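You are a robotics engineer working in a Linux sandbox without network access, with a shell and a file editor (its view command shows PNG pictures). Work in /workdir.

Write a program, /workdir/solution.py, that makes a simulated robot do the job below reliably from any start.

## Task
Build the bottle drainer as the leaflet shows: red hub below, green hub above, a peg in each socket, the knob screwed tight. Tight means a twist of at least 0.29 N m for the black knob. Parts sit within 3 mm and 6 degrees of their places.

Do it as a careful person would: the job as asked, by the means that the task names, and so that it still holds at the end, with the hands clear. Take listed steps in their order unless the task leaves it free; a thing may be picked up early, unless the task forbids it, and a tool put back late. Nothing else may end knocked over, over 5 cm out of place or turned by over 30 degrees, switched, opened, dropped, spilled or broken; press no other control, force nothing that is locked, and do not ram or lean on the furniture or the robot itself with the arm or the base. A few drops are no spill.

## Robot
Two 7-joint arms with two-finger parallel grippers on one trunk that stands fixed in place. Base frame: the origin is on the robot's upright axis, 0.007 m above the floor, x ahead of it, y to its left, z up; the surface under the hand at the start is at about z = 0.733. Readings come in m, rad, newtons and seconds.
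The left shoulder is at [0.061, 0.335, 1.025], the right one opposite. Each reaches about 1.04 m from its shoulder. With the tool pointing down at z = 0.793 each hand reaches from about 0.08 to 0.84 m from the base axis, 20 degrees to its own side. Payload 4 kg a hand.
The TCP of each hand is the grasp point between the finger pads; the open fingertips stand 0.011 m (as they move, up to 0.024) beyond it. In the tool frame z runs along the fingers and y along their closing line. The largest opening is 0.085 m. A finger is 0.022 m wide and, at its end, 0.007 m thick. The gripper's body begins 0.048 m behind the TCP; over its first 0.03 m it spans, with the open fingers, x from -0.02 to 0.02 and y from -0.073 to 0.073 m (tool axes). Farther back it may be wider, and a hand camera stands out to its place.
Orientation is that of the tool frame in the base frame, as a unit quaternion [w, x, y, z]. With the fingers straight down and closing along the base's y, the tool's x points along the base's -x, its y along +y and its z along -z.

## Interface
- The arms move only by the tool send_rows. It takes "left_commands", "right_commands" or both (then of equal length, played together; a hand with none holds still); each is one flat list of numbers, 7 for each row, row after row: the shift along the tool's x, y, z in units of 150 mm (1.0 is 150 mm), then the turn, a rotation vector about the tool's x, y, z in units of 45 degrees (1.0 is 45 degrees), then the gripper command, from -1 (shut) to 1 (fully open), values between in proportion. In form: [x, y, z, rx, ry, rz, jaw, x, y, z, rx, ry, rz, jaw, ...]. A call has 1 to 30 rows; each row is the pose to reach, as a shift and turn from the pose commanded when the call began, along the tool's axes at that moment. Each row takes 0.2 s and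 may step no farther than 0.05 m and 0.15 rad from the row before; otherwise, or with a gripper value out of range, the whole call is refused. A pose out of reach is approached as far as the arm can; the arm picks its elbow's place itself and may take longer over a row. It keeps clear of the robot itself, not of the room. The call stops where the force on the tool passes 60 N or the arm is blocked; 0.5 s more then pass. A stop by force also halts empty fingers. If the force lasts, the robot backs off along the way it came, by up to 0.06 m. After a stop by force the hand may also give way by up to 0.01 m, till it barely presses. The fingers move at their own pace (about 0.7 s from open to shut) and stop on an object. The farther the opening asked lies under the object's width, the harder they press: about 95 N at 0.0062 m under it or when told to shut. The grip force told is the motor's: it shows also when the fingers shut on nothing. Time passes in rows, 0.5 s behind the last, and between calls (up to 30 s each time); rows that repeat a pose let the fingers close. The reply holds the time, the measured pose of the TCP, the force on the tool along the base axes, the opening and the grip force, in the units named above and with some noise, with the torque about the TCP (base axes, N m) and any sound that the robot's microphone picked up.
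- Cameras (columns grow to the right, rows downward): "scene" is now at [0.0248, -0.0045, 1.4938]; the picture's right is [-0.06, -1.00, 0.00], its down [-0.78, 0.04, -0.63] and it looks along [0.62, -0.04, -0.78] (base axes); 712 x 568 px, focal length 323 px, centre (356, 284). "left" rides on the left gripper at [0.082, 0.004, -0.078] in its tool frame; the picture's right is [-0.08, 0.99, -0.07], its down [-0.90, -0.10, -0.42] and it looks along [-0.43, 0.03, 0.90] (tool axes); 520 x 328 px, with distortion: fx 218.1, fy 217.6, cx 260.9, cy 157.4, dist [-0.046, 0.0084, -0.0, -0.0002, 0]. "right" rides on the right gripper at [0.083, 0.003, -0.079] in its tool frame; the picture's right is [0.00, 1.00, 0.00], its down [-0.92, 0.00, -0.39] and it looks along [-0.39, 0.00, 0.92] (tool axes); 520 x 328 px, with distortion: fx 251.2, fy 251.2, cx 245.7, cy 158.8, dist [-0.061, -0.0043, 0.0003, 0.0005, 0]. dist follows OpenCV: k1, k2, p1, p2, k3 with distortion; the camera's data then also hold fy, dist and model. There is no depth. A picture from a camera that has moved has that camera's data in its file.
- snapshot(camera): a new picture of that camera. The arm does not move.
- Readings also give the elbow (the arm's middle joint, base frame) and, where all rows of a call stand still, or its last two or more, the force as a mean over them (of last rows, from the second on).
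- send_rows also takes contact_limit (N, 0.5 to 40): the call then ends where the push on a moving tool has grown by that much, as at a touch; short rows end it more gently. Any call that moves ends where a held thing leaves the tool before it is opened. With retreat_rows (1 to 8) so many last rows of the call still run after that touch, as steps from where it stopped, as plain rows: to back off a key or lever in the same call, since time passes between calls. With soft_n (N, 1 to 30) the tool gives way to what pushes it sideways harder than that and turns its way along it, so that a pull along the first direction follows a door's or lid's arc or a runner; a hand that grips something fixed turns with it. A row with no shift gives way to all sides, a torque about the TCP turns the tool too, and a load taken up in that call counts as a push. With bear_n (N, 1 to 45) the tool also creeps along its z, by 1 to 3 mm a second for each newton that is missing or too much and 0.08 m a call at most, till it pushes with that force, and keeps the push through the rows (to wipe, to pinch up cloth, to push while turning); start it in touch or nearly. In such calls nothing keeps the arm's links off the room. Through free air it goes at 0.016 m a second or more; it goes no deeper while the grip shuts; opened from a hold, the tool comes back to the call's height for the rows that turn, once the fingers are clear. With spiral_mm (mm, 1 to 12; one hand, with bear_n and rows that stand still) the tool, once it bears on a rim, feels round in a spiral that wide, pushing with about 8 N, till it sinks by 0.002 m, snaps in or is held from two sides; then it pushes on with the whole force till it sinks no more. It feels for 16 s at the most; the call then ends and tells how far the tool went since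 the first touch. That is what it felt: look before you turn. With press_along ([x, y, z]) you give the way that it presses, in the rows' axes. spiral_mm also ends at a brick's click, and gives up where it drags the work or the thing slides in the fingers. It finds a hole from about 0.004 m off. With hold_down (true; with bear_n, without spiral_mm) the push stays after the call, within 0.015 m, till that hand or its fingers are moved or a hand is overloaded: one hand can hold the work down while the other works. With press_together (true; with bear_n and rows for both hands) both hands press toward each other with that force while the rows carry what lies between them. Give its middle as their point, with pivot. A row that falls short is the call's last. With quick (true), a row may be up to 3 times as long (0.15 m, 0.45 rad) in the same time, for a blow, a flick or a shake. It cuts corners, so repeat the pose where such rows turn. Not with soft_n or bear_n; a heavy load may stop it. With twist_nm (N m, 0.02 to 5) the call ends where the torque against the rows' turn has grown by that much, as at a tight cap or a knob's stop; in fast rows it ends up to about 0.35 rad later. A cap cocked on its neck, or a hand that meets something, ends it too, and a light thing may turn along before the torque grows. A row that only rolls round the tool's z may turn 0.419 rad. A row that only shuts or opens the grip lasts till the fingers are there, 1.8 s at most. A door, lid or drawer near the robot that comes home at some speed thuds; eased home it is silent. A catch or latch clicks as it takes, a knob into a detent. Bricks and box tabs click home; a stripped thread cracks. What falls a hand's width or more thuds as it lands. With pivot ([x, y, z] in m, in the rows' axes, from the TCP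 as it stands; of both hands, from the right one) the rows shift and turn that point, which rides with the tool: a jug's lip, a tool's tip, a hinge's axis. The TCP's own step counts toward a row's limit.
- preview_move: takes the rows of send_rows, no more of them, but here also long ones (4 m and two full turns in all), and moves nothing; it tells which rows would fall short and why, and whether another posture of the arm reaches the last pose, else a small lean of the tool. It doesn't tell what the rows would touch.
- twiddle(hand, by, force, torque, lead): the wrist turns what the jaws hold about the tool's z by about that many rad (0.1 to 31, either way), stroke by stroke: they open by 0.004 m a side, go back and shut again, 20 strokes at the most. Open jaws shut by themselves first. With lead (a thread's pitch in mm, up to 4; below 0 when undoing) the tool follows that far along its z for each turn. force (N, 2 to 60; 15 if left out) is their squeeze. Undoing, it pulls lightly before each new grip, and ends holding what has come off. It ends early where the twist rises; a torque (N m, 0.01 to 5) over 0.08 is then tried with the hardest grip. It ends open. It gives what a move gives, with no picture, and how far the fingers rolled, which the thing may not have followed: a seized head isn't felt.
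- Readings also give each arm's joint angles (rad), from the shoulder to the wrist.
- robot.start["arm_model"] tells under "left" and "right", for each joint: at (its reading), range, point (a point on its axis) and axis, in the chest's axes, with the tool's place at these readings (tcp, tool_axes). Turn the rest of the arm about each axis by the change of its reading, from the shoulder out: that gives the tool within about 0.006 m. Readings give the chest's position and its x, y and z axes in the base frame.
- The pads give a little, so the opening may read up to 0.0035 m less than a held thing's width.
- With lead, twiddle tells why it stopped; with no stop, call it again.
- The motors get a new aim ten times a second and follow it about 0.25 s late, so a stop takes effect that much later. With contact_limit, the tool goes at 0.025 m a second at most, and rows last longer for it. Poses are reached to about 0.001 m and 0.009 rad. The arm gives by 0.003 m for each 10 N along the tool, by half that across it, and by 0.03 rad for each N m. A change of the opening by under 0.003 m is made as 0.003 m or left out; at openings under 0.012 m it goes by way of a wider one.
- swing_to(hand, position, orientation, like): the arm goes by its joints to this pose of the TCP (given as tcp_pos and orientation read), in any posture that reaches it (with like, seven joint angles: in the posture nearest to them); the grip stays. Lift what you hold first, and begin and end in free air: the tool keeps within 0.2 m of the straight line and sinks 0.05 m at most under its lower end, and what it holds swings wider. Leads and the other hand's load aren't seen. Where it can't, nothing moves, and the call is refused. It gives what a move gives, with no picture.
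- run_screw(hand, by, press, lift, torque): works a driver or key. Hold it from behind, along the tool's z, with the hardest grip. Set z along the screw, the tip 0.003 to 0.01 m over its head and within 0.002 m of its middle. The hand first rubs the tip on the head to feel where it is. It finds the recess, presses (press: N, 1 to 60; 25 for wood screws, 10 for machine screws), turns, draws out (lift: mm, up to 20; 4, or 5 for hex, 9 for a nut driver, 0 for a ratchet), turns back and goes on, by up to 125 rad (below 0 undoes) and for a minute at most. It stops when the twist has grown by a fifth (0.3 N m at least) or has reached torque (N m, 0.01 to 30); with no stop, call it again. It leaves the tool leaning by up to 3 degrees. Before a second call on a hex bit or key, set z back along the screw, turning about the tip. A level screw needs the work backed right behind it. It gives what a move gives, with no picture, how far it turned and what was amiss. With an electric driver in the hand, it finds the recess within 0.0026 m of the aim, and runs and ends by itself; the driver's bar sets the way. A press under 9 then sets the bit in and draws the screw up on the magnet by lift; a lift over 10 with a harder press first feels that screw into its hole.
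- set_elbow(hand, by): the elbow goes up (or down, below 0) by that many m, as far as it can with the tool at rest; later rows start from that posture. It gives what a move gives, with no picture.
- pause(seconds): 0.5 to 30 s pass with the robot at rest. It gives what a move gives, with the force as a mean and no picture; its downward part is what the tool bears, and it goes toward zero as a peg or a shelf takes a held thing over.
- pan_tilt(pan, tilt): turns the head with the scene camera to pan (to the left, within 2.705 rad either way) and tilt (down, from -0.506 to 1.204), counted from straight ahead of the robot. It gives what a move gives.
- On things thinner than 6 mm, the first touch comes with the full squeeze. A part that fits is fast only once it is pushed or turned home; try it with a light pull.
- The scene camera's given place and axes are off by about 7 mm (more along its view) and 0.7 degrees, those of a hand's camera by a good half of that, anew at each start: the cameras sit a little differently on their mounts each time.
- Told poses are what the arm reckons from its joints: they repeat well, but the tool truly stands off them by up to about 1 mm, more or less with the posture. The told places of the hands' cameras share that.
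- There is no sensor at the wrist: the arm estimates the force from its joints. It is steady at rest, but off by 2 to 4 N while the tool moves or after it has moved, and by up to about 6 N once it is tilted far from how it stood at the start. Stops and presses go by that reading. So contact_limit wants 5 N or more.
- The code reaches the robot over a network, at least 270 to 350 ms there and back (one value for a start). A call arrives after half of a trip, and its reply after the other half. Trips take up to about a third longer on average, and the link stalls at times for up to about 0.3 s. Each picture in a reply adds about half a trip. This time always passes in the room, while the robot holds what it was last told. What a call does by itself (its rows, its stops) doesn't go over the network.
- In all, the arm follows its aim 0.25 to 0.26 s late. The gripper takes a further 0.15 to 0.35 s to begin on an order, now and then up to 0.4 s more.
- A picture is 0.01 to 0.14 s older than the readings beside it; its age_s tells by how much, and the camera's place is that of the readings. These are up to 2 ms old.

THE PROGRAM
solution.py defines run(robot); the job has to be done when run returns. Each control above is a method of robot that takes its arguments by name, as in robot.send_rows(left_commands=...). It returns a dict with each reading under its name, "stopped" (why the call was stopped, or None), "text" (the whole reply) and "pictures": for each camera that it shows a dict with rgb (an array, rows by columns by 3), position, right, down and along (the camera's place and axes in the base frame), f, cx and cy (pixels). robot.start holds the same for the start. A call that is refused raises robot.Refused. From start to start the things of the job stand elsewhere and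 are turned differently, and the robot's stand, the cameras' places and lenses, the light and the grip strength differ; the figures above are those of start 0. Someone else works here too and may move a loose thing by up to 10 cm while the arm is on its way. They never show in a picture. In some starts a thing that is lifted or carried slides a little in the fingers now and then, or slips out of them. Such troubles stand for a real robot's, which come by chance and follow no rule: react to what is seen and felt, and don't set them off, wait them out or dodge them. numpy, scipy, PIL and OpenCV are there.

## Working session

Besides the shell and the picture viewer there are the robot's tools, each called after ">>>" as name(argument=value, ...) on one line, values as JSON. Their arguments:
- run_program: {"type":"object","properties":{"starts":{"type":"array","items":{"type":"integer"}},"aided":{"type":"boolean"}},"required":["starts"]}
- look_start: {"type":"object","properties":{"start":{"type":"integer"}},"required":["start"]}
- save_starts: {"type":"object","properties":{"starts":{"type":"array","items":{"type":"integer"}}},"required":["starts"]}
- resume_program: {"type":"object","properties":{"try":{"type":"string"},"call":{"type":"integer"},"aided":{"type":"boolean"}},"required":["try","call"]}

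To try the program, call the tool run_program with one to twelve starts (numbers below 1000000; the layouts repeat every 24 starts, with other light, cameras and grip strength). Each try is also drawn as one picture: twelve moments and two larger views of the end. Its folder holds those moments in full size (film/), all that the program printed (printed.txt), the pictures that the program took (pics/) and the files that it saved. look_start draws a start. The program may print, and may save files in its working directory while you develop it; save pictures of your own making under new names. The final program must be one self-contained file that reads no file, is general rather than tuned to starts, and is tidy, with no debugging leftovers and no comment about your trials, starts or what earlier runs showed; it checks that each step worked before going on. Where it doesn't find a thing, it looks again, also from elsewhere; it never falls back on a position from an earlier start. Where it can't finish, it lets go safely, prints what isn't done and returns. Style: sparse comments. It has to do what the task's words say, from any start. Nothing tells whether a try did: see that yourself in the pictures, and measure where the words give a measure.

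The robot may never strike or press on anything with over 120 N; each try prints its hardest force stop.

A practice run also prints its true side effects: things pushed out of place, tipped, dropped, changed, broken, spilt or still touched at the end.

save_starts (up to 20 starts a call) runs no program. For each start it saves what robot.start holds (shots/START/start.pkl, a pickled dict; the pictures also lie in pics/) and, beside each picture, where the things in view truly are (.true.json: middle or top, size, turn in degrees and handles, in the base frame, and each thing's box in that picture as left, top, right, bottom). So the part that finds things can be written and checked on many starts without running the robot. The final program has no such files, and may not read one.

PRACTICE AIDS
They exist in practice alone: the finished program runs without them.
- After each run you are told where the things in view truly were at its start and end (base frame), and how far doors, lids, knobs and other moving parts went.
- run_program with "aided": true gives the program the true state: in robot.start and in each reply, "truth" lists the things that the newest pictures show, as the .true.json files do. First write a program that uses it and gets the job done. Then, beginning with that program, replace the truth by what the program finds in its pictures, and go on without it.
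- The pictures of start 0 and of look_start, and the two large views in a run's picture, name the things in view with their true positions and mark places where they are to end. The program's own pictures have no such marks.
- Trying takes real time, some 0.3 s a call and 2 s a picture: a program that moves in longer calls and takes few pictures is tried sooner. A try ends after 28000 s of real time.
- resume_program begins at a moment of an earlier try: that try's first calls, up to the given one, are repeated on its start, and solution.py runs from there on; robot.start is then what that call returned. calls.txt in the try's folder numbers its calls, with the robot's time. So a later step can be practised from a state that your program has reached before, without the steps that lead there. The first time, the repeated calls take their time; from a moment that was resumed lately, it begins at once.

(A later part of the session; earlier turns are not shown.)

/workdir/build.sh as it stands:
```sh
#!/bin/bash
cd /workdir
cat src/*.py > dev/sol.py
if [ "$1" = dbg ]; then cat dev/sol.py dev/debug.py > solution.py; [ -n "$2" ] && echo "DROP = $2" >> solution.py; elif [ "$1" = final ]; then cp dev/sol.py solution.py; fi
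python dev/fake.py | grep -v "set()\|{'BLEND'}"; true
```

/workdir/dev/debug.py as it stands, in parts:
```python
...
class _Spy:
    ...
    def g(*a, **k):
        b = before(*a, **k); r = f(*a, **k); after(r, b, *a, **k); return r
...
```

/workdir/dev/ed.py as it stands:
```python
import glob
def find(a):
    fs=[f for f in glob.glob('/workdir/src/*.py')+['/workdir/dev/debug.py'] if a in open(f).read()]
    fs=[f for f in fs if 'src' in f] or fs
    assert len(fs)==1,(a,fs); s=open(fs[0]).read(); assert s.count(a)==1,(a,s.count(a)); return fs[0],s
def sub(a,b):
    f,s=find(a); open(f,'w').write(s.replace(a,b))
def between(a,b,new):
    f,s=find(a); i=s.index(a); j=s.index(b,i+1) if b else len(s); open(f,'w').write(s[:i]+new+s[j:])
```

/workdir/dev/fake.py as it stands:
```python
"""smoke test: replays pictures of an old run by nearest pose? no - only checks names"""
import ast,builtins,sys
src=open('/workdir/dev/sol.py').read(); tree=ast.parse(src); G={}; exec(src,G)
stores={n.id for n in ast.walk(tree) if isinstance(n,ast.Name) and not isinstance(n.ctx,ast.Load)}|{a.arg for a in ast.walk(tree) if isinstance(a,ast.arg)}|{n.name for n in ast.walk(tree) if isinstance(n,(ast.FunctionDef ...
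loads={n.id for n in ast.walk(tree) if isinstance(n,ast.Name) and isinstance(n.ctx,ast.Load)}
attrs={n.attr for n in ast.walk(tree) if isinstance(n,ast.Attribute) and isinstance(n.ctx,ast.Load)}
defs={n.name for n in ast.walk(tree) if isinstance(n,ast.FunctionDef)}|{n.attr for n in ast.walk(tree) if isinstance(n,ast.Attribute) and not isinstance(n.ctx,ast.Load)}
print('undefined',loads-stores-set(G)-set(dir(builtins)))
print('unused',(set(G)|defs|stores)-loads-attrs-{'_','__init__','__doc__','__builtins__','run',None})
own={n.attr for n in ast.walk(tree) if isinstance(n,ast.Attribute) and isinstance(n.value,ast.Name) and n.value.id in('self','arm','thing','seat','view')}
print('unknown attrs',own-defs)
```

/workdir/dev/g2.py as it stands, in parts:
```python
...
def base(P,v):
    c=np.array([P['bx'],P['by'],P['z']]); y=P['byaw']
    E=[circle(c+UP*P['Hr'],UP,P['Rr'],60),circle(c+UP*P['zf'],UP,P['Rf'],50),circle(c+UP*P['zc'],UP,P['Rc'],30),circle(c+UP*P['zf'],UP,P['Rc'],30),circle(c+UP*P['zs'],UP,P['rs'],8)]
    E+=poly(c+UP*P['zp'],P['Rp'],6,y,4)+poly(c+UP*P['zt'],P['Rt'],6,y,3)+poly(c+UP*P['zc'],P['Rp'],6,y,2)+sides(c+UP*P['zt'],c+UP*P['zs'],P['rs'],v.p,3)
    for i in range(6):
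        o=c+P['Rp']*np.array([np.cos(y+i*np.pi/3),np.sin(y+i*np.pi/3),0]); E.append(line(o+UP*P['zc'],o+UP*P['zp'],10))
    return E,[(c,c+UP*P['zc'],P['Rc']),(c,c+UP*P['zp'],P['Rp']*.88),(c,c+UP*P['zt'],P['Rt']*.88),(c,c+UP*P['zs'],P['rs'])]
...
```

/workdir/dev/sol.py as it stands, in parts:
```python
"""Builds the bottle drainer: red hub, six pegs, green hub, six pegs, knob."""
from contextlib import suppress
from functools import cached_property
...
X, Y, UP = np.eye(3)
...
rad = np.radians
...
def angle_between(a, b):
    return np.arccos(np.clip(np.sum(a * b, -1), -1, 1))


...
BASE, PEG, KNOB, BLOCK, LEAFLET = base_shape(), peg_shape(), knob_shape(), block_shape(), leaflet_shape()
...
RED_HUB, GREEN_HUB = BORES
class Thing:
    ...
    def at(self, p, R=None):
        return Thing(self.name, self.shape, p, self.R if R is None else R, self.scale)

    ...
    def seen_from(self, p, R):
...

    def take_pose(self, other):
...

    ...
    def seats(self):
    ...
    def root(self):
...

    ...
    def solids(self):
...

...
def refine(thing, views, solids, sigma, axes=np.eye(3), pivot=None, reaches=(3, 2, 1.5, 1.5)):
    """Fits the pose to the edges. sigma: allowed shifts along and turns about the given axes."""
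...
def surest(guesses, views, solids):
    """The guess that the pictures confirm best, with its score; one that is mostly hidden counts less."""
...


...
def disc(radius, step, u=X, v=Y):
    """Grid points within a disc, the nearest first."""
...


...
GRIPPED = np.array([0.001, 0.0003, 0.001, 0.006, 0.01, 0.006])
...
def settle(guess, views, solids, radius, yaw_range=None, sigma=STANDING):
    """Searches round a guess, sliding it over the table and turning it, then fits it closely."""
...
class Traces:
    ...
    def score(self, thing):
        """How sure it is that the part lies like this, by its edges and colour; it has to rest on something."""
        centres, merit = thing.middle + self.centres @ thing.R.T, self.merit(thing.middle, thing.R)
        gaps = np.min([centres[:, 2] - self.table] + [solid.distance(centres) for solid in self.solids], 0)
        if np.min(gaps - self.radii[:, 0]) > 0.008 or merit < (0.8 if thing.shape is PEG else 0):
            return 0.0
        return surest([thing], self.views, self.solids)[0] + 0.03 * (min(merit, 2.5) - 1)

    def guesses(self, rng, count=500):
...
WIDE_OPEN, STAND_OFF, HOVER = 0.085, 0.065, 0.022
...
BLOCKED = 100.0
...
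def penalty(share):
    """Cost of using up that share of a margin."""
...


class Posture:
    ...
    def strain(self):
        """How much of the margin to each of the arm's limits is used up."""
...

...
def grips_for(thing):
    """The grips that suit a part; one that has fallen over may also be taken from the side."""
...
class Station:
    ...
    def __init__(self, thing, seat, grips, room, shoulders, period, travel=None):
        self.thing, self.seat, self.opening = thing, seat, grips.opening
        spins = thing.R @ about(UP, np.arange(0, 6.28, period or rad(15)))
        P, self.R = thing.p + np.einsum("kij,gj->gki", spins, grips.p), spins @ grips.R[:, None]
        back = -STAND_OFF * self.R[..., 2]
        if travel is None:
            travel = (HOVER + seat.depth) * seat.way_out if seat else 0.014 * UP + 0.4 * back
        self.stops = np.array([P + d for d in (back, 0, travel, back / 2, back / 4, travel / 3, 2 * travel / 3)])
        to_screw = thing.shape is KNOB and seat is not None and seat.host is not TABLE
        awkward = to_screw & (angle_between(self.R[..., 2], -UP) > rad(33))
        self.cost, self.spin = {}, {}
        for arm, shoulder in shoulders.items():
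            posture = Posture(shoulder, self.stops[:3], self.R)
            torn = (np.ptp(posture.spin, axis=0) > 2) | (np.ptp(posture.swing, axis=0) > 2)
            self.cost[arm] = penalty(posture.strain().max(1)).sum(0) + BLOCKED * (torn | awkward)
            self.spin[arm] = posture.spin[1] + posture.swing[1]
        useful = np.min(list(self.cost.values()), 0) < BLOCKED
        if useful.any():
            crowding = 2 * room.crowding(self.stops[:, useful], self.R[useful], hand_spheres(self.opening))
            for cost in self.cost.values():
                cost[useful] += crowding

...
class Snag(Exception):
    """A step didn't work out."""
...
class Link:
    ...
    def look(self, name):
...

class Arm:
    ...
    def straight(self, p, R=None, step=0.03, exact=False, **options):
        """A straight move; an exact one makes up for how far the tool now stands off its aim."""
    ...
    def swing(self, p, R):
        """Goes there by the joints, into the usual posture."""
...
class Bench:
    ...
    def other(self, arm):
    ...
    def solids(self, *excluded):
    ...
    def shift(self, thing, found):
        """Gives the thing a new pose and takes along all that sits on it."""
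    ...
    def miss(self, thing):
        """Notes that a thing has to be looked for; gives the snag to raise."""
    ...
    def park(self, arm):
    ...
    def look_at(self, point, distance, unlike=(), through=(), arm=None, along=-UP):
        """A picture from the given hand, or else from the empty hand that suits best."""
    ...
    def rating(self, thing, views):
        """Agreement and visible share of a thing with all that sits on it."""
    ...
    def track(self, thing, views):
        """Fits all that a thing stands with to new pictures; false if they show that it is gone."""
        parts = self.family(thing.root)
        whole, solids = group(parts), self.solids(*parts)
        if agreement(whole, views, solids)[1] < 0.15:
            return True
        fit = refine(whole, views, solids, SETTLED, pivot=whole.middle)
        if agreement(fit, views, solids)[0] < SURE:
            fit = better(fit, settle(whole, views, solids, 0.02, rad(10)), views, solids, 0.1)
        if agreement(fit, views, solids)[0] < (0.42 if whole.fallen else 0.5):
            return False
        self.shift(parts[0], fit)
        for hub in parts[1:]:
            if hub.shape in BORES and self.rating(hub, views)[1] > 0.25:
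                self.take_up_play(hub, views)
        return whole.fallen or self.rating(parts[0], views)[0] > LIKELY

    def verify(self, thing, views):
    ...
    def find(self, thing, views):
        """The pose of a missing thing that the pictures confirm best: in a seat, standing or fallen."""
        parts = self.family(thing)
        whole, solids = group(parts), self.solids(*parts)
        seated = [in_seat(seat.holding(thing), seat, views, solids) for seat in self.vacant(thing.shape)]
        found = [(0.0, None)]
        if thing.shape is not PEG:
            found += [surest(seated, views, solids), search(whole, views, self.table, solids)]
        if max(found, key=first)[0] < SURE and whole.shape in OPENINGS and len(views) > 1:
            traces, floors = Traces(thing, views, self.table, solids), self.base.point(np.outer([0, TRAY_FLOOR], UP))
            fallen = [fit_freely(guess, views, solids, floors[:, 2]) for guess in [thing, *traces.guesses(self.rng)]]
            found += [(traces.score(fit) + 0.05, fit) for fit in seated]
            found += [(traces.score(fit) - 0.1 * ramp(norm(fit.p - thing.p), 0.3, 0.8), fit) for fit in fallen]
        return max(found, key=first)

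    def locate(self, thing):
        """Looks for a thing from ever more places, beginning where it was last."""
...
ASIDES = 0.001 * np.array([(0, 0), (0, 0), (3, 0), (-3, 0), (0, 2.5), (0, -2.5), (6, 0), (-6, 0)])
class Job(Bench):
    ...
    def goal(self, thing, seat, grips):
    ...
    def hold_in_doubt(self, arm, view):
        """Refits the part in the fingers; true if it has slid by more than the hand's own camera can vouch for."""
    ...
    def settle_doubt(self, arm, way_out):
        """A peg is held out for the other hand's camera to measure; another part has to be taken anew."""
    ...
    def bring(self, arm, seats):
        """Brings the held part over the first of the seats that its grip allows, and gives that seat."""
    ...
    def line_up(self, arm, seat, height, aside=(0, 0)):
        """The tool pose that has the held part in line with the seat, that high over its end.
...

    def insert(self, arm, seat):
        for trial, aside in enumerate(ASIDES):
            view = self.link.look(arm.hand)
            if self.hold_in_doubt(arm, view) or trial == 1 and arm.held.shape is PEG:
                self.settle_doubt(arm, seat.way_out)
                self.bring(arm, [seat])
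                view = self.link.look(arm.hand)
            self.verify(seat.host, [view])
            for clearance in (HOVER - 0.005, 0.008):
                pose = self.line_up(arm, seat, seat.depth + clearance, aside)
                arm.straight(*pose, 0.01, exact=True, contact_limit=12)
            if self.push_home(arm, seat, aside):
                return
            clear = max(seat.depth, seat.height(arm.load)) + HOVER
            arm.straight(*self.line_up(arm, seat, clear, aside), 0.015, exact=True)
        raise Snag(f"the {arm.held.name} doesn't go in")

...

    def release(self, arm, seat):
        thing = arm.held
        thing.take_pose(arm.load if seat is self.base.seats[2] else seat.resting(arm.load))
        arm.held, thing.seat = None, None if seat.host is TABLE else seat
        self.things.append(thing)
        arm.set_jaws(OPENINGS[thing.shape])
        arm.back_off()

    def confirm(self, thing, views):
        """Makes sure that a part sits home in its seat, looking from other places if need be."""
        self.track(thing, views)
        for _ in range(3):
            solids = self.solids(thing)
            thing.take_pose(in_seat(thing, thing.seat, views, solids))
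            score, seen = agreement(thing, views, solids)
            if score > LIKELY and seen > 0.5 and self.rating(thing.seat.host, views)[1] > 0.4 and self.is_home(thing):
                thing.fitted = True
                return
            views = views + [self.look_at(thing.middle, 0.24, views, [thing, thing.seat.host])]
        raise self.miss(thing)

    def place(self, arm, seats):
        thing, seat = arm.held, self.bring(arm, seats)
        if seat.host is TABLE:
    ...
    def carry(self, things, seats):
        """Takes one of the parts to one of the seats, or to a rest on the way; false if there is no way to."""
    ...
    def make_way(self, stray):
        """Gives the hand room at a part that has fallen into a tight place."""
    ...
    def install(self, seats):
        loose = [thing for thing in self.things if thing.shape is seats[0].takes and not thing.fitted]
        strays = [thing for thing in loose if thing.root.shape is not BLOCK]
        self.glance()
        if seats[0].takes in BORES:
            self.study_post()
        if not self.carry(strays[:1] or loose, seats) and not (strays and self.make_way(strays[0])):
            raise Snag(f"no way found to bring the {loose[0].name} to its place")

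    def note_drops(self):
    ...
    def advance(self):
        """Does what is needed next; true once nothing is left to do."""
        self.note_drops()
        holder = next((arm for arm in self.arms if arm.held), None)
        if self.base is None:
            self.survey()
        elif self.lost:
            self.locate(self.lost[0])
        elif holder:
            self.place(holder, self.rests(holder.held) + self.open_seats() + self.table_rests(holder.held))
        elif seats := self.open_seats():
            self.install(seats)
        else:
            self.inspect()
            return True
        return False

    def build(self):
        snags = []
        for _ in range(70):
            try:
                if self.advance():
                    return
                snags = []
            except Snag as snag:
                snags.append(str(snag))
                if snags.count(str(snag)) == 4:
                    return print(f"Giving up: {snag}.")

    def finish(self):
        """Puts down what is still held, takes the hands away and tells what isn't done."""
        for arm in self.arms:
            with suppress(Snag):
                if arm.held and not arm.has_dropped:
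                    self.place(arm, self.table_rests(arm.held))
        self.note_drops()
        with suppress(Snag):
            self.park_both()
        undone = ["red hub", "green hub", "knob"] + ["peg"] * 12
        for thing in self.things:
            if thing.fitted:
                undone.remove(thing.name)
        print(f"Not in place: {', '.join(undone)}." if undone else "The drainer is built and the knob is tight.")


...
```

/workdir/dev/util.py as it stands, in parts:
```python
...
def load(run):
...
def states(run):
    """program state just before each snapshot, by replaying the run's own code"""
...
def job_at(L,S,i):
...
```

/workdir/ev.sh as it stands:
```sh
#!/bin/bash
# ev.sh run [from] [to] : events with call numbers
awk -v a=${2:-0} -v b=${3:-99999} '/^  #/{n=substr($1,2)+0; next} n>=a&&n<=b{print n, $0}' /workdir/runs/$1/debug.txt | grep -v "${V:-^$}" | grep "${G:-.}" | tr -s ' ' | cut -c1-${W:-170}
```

```bash
cd /workdir && python - <<'E'
import sys; sys.path.insert(0,'dev')
from ed import *
between('''    def insert(self, arm, seat):''','''    def release(self''','''    def take_aim(self, arm, seat, trial):
        """Fits the held part and the seat to new pictures; after a miss the other hand's camera helps."""
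        views, viewer = [self.link.look(arm.hand)], self.other(arm)
        if self.hold_in_doubt(arm, views[0]) or trial == 1 and arm.held.shape is PEG:
            self.settle_doubt(arm, seat.way_out)
            self.bring(arm, [seat])
            views = [self.link.look(arm.hand)]
        if trial and self.rating(seat.host.root, views)[1] < 0.3:
            with suppress(Snag):
                views.append(self.look_at(arm.load.p, 0.28, through=[arm.held], arm=viewer))
            self.park(viewer)
            p, R = arm.pose
            arm.held.take_pose(refine(arm.load, views, self.solids(arm.held), GRIPPED, R, p).seen_from(p, R))
        self.verify(seat.host, views)

    def insert(self, arm, seat):
        for trial, aside in enumerate(ASIDES):
            self.take_aim(arm, seat, trial)
            for clearance in (HOVER - 0.005, 0.008):
                pose = self.line_up(arm, seat, seat.depth + clearance, aside)
                arm.straight(*pose, 0.01, exact=True, contact_limit=12)
            if self.push_home(arm, seat, aside):
                return
            clear = max(seat.depth, seat.height(arm.load)) + HOVER
            arm.straight(*self.line_up(arm, seat, clear, aside), 0.015, exact=True)
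        raise Snag(f"the {arm.held.name} doesn't go in")

    def start_thread(self, arm, seat):
        """Touches the stud's end with the knob's rim, then feels for where the knob sinks below that."""
        self.verify(self.base, [self.link.look(arm.hand)])
        p, R = self.line_up(arm, seat, seat.depth, (0, 0.008))
        arm.straight(p + (HOVER - 0.005) * UP, R, 0.01, exact=True)
        if not arm.straight(p - 0.013 * UP, R, 0.01, exact=True, contact_limit=8):
            arm.held.p += (seat.depth - seat.height(arm.load)) * arm.held.axis
            for aside in disc(0.0034, 0.0017, -X)[:, :2]:
                arm.straight(arm.aim[0] + 0.007 * UP)
                for clearance in (0.007, 0.004):
                    arm.straight(*self.line_up(arm, seat, seat.depth + clearance, aside), exact=True)
                if self.push_home(arm, seat, aside):
                    return self.shift(self.base, self.base.at([*arm.load.p[:2], self.base.p[2]]))
        arm.straight(arm.aim[0] + (HOVER + 0.015) * UP)
        raise Snag("the knob doesn't go onto the stud")

    def push_home(self, arm, seat, aside=(0, 0)):
        """Lowers the part along the seat till it bears on something; tells whether that is the seat's end."""
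        height, headway = seat.height(arm.load), 0.005 if arm.held.shape is PEG else 0.001
        for _ in range(10):
            before, aim = height, min(height, 0) - 0.005
            touched = not arm.straight(*self.line_up(arm, seat, aim, aside), 0.01, exact=True, contact_limit=8)
            height = seat.height(arm.load)
            if height < (-0.0045 if seat.host.root is self.base else -0.012):
                break
            if height > before - headway or height < 0.0015 and (touched or height > aim + 0.002):
                return height < min(seat.depth / 2, 0.008)
        return False

''')
sub('''            views = views + [self.look_at(thing.middle, 0.24, views, [thing, thing.seat.host])]
        raise self.miss(thing)
''','''            views = views + [self.look_at(thing.middle, 0.24, views, [thing, thing.seat.host])]
        snag = self.miss(thing)
        self.verify(self.base, views)
        raise snag
''')
sub('self.locate(self.lost[0])','self.locate(self.lost[-1])')
sub('settle(whole, views, solids, 0.02, rad(10))','settle(whole, views, solids, 0.02, rad(20))')
sub('''        return surest([thing], self.views, self.solids)[0] + 0.03 * (min(merit, 2.5) - 1)
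''','''        doubt = 0.08 * (thing.shape is PEG)  # many a straight edge looks like one
        return surest([thing], self.views, self.solids)[0] + 0.03 * (min(merit, 2.5) - 1) - doubt
''')
sub('traces.score(fit) + 0.05, fit','traces.score(fit) + 0.1, fit')
between('''        snags = []
        for _ in range(70):''','''    def finish''','''        snags = Counter()
        for _ in range(80):
            try:
                if self.advance():
                    return
            except Snag as snag:
                stage = str(snag), sum(thing.fitted for thing in self.things)
                snags[stage] += 1
                if snags[stage] == 5:
                    return print(f"Giving up: {snag}.")

''')
sub('from contextlib import suppress','from collections import Counter\nfrom contextlib import suppress')
E
./build.sh; cat > dev/r1.py <<'E'
from util import *
L,S=states('022_start134'); i=max(k for k in S if k<236); job,v=job_at(L,S,i)
print([(t.name,np.round(t.p[:2],3).tolist()) for t in job.things if t.seat is None])
green=[t for t in job.things if t.shape is GREEN_HUB][0]; knob=[t for t in job.things if t.shape is KNOB][0]; peg=[t for t in job.things if t.shape is PEG and t.root.shape is BLOCK][0]
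job.things=[t for t in job.things if not(t.seat and t.seat.host is green)]
for y in (0,.1,.3):
  for x in (.62,.68,.71,.74,.77):
    job.shift(job.base,job.base.at([x,y,job.base.p[2]])); g=grips_for(peg)
    socks=[min((c+g.cost[:,None]).min() for c in job.goal(peg,s,g).cost.values()) for s in green.seats]
    st=job.goal(knob,job.base.seats[2],grips_for(knob))
    print(x,y,'worst socket %.1f'%max(socks),'knob spins',[(c<BLOCKED).sum(1)[2:-2].tolist() for c in st.cost.values()])
E
cd dev && python r1.py
```

```text
[('base', [0.723, -0.021]), ('leaflet', [0.816, -0.082]), ('block', [0.684, -0.27]), ('block', [0.654, 0.169]), ('knob', [0.617, -0.389])]
0.62 0 worst socket 0.6 knob spins [[12, 12, 12, 0, 11, 11, 11], [12, 12, 12, 0, 11, 11, 12]]
0.68 0 worst socket 1.2 knob spins [[10, 9, 5, 0, 3, 8, 9], [10, 8, 6, 0, 5, 7, 9]]
0.71 0 worst socket 2.1 knob spins [[9, 7, 0, 0, 0, 6, 8], [8, 7, 0, 0, 0, 6, 7]]
0.74 0 worst socket 2.4 knob spins [[7, 5, 0, 0, 0, 3, 6], [8, 5, 0, 0, 0, 4, 7]]
0.77 0 worst socket 2.6 knob spins [[7, 1, 0, 0, 0, 0, 6], [6, 1, 0, 0, 0, 0, 5]]
0.62 0.1 worst socket 0.6 knob spins [[13, 15, 17, 22, 15, 14, 12], [9, 9, 5, 0, 3, 8, 8]]
0.68 0.1 worst socket 1.4 knob spins [[11, 11, 11, 0, 9, 9, 11], [7, 5, 0, 0, 0, 4, 7]]
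0.71 0.1 worst socket 2.2 knob spins [[10, 10, 7, 0, 6, 9, 10], [7, 2, 0, 0, 0, 1, 6]]
0.74 0.1 worst socket 2.4 knob spins [[9, 8, 2, 0, 1, 7, 8], [5, 0, 0, 0, 0, 0, 4]]
0.77 0.1 worst socket 2.6 knob spins [[8, 6, 0, 0, 0, 5, 7], [3, 0, 0, 0, 0, 0, 2]]
0.62 0.3 worst socket 0.7 knob spins [[15, 17, 22, 22, 22, 15, 15], [1, 0, 0, 0, 0, 0, 0]]
0.68 0.3 worst socket 1.6 knob spins [[13, 14, 16, 23, 15, 13, 13], [0, 0, 0, 0, 0, 0, 0]]
0.71 0.3 worst socket 2.3 knob spins [[12, 12, 12, 0, 11, 11, 12], [0, 0, 0, 0, 0, 0, 0]]
0.74 0.3 worst socket 2.5 knob spins [[10, 10, 8, 0, 7, 9, 9], [0, 0, 0, 0, 0, 0, 0]]
0.77 0.3 worst socket 2.8 knob spins [[10, 8, 4, 0, 3, 7, 9], [0, 0, 0, 0, 0, 0, 0]]
```

```bash
cd /workdir && python - <<'E'
import sys; sys.path.insert(0,'dev')
from ed import *
sub('''        awkward = to_screw & (angle_between(self.R[..., 2], -UP) > rad(33))
''','')
sub('''            self.cost[arm] = penalty(posture.strain().max(1)).sum(0) + BLOCKED * (torn | awkward)
            self.spin[arm] = posture.spin[1] + posture.swing[1]
''','''            self.cost[arm] = penalty(posture.strain().max(1)).sum(0) + BLOCKED * torn
            self.spin[arm] = posture.spin[1] + posture.swing[1]
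            if to_screw:
                stroke = 2 * np.pi * np.mean(self.cost[arm] < BLOCKED, 1, keepdims=True)
                too_oblique = angle_between(self.R[..., 2], -UP) > rad(33)
                self.cost[arm] += 3 * penalty(1.25 / np.maximum(stroke, 1)) + BLOCKED * too_oblique
''')
sub('''        if not self.carry(strays[:1] or loose, seats) and not (strays and self.make_way(strays[0])):
            raise Snag(f"no way found to bring the {loose[0].name} to its place")
''','''        if self.carry(strays[:1] or loose, seats) or strays and self.make_way(strays[0]):
            return
        if strays:
            self.miss(strays[0])
        raise Snag(f"no way found to bring the {loose[0].name} to its place")
''')
E
./build.sh; G="GRASP" ./ev.sh 022_start134 | tail -2; sed -n 236,243p runs/022_start134/calls.txt | cut -c1-60
```

```text
218 GRASP green hub right
239 GRASP peg left
236 429.4 s preview_move
237 435.6 s send_rows
238 436.1 s preview_move
239 441.8 s send_rows
240 442.1 s snapshot
241 444.2 s send_rows
242 447.2 s send_rows
243 447.6 s snapshot
```

```bash
cd /workdir; ls; wc -l src/*.py; cat build.sh; ls runs 2>/dev/null | tail -20
```

```text
build.sh
dbg.sh
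dev
ev.sh
explore0.pkl
mk.py
pics
runs
shots
solution.py
src
src_v14
start0
view
   152 src/10_geometry.py
   247 src/20_parts.py
   277 src/30_vision.py
   265 src/40_search.py
   291 src/50_planning.py
   131 src/60_arms.py
   265 src/70_bench.py
   455 src/80_job.py
  2083 total
#!/bin/bash
cd /workdir
cat src/*.py > dev/sol.py
if [ "$1" = dbg ]; then cat dev/sol.py dev/debug.py > solution.py; [ -n "$2" ] && echo "DROP = $2" >> solution.py; elif [ "$1" = final ]; then cp dev/sol.py solution.py; fi
python dev/fake.py | grep -v "set()\|{'BLEND'}"; true
020_start120
020_start121
020_start122
020_start123
020_start124
020_start125
020_start126
021_start121
022_start127
022_start128
022_start129
022_start130
022_start131
022_start132
022_start133
022_start134
022_start135
022_start136
022_start137
022_start139
```

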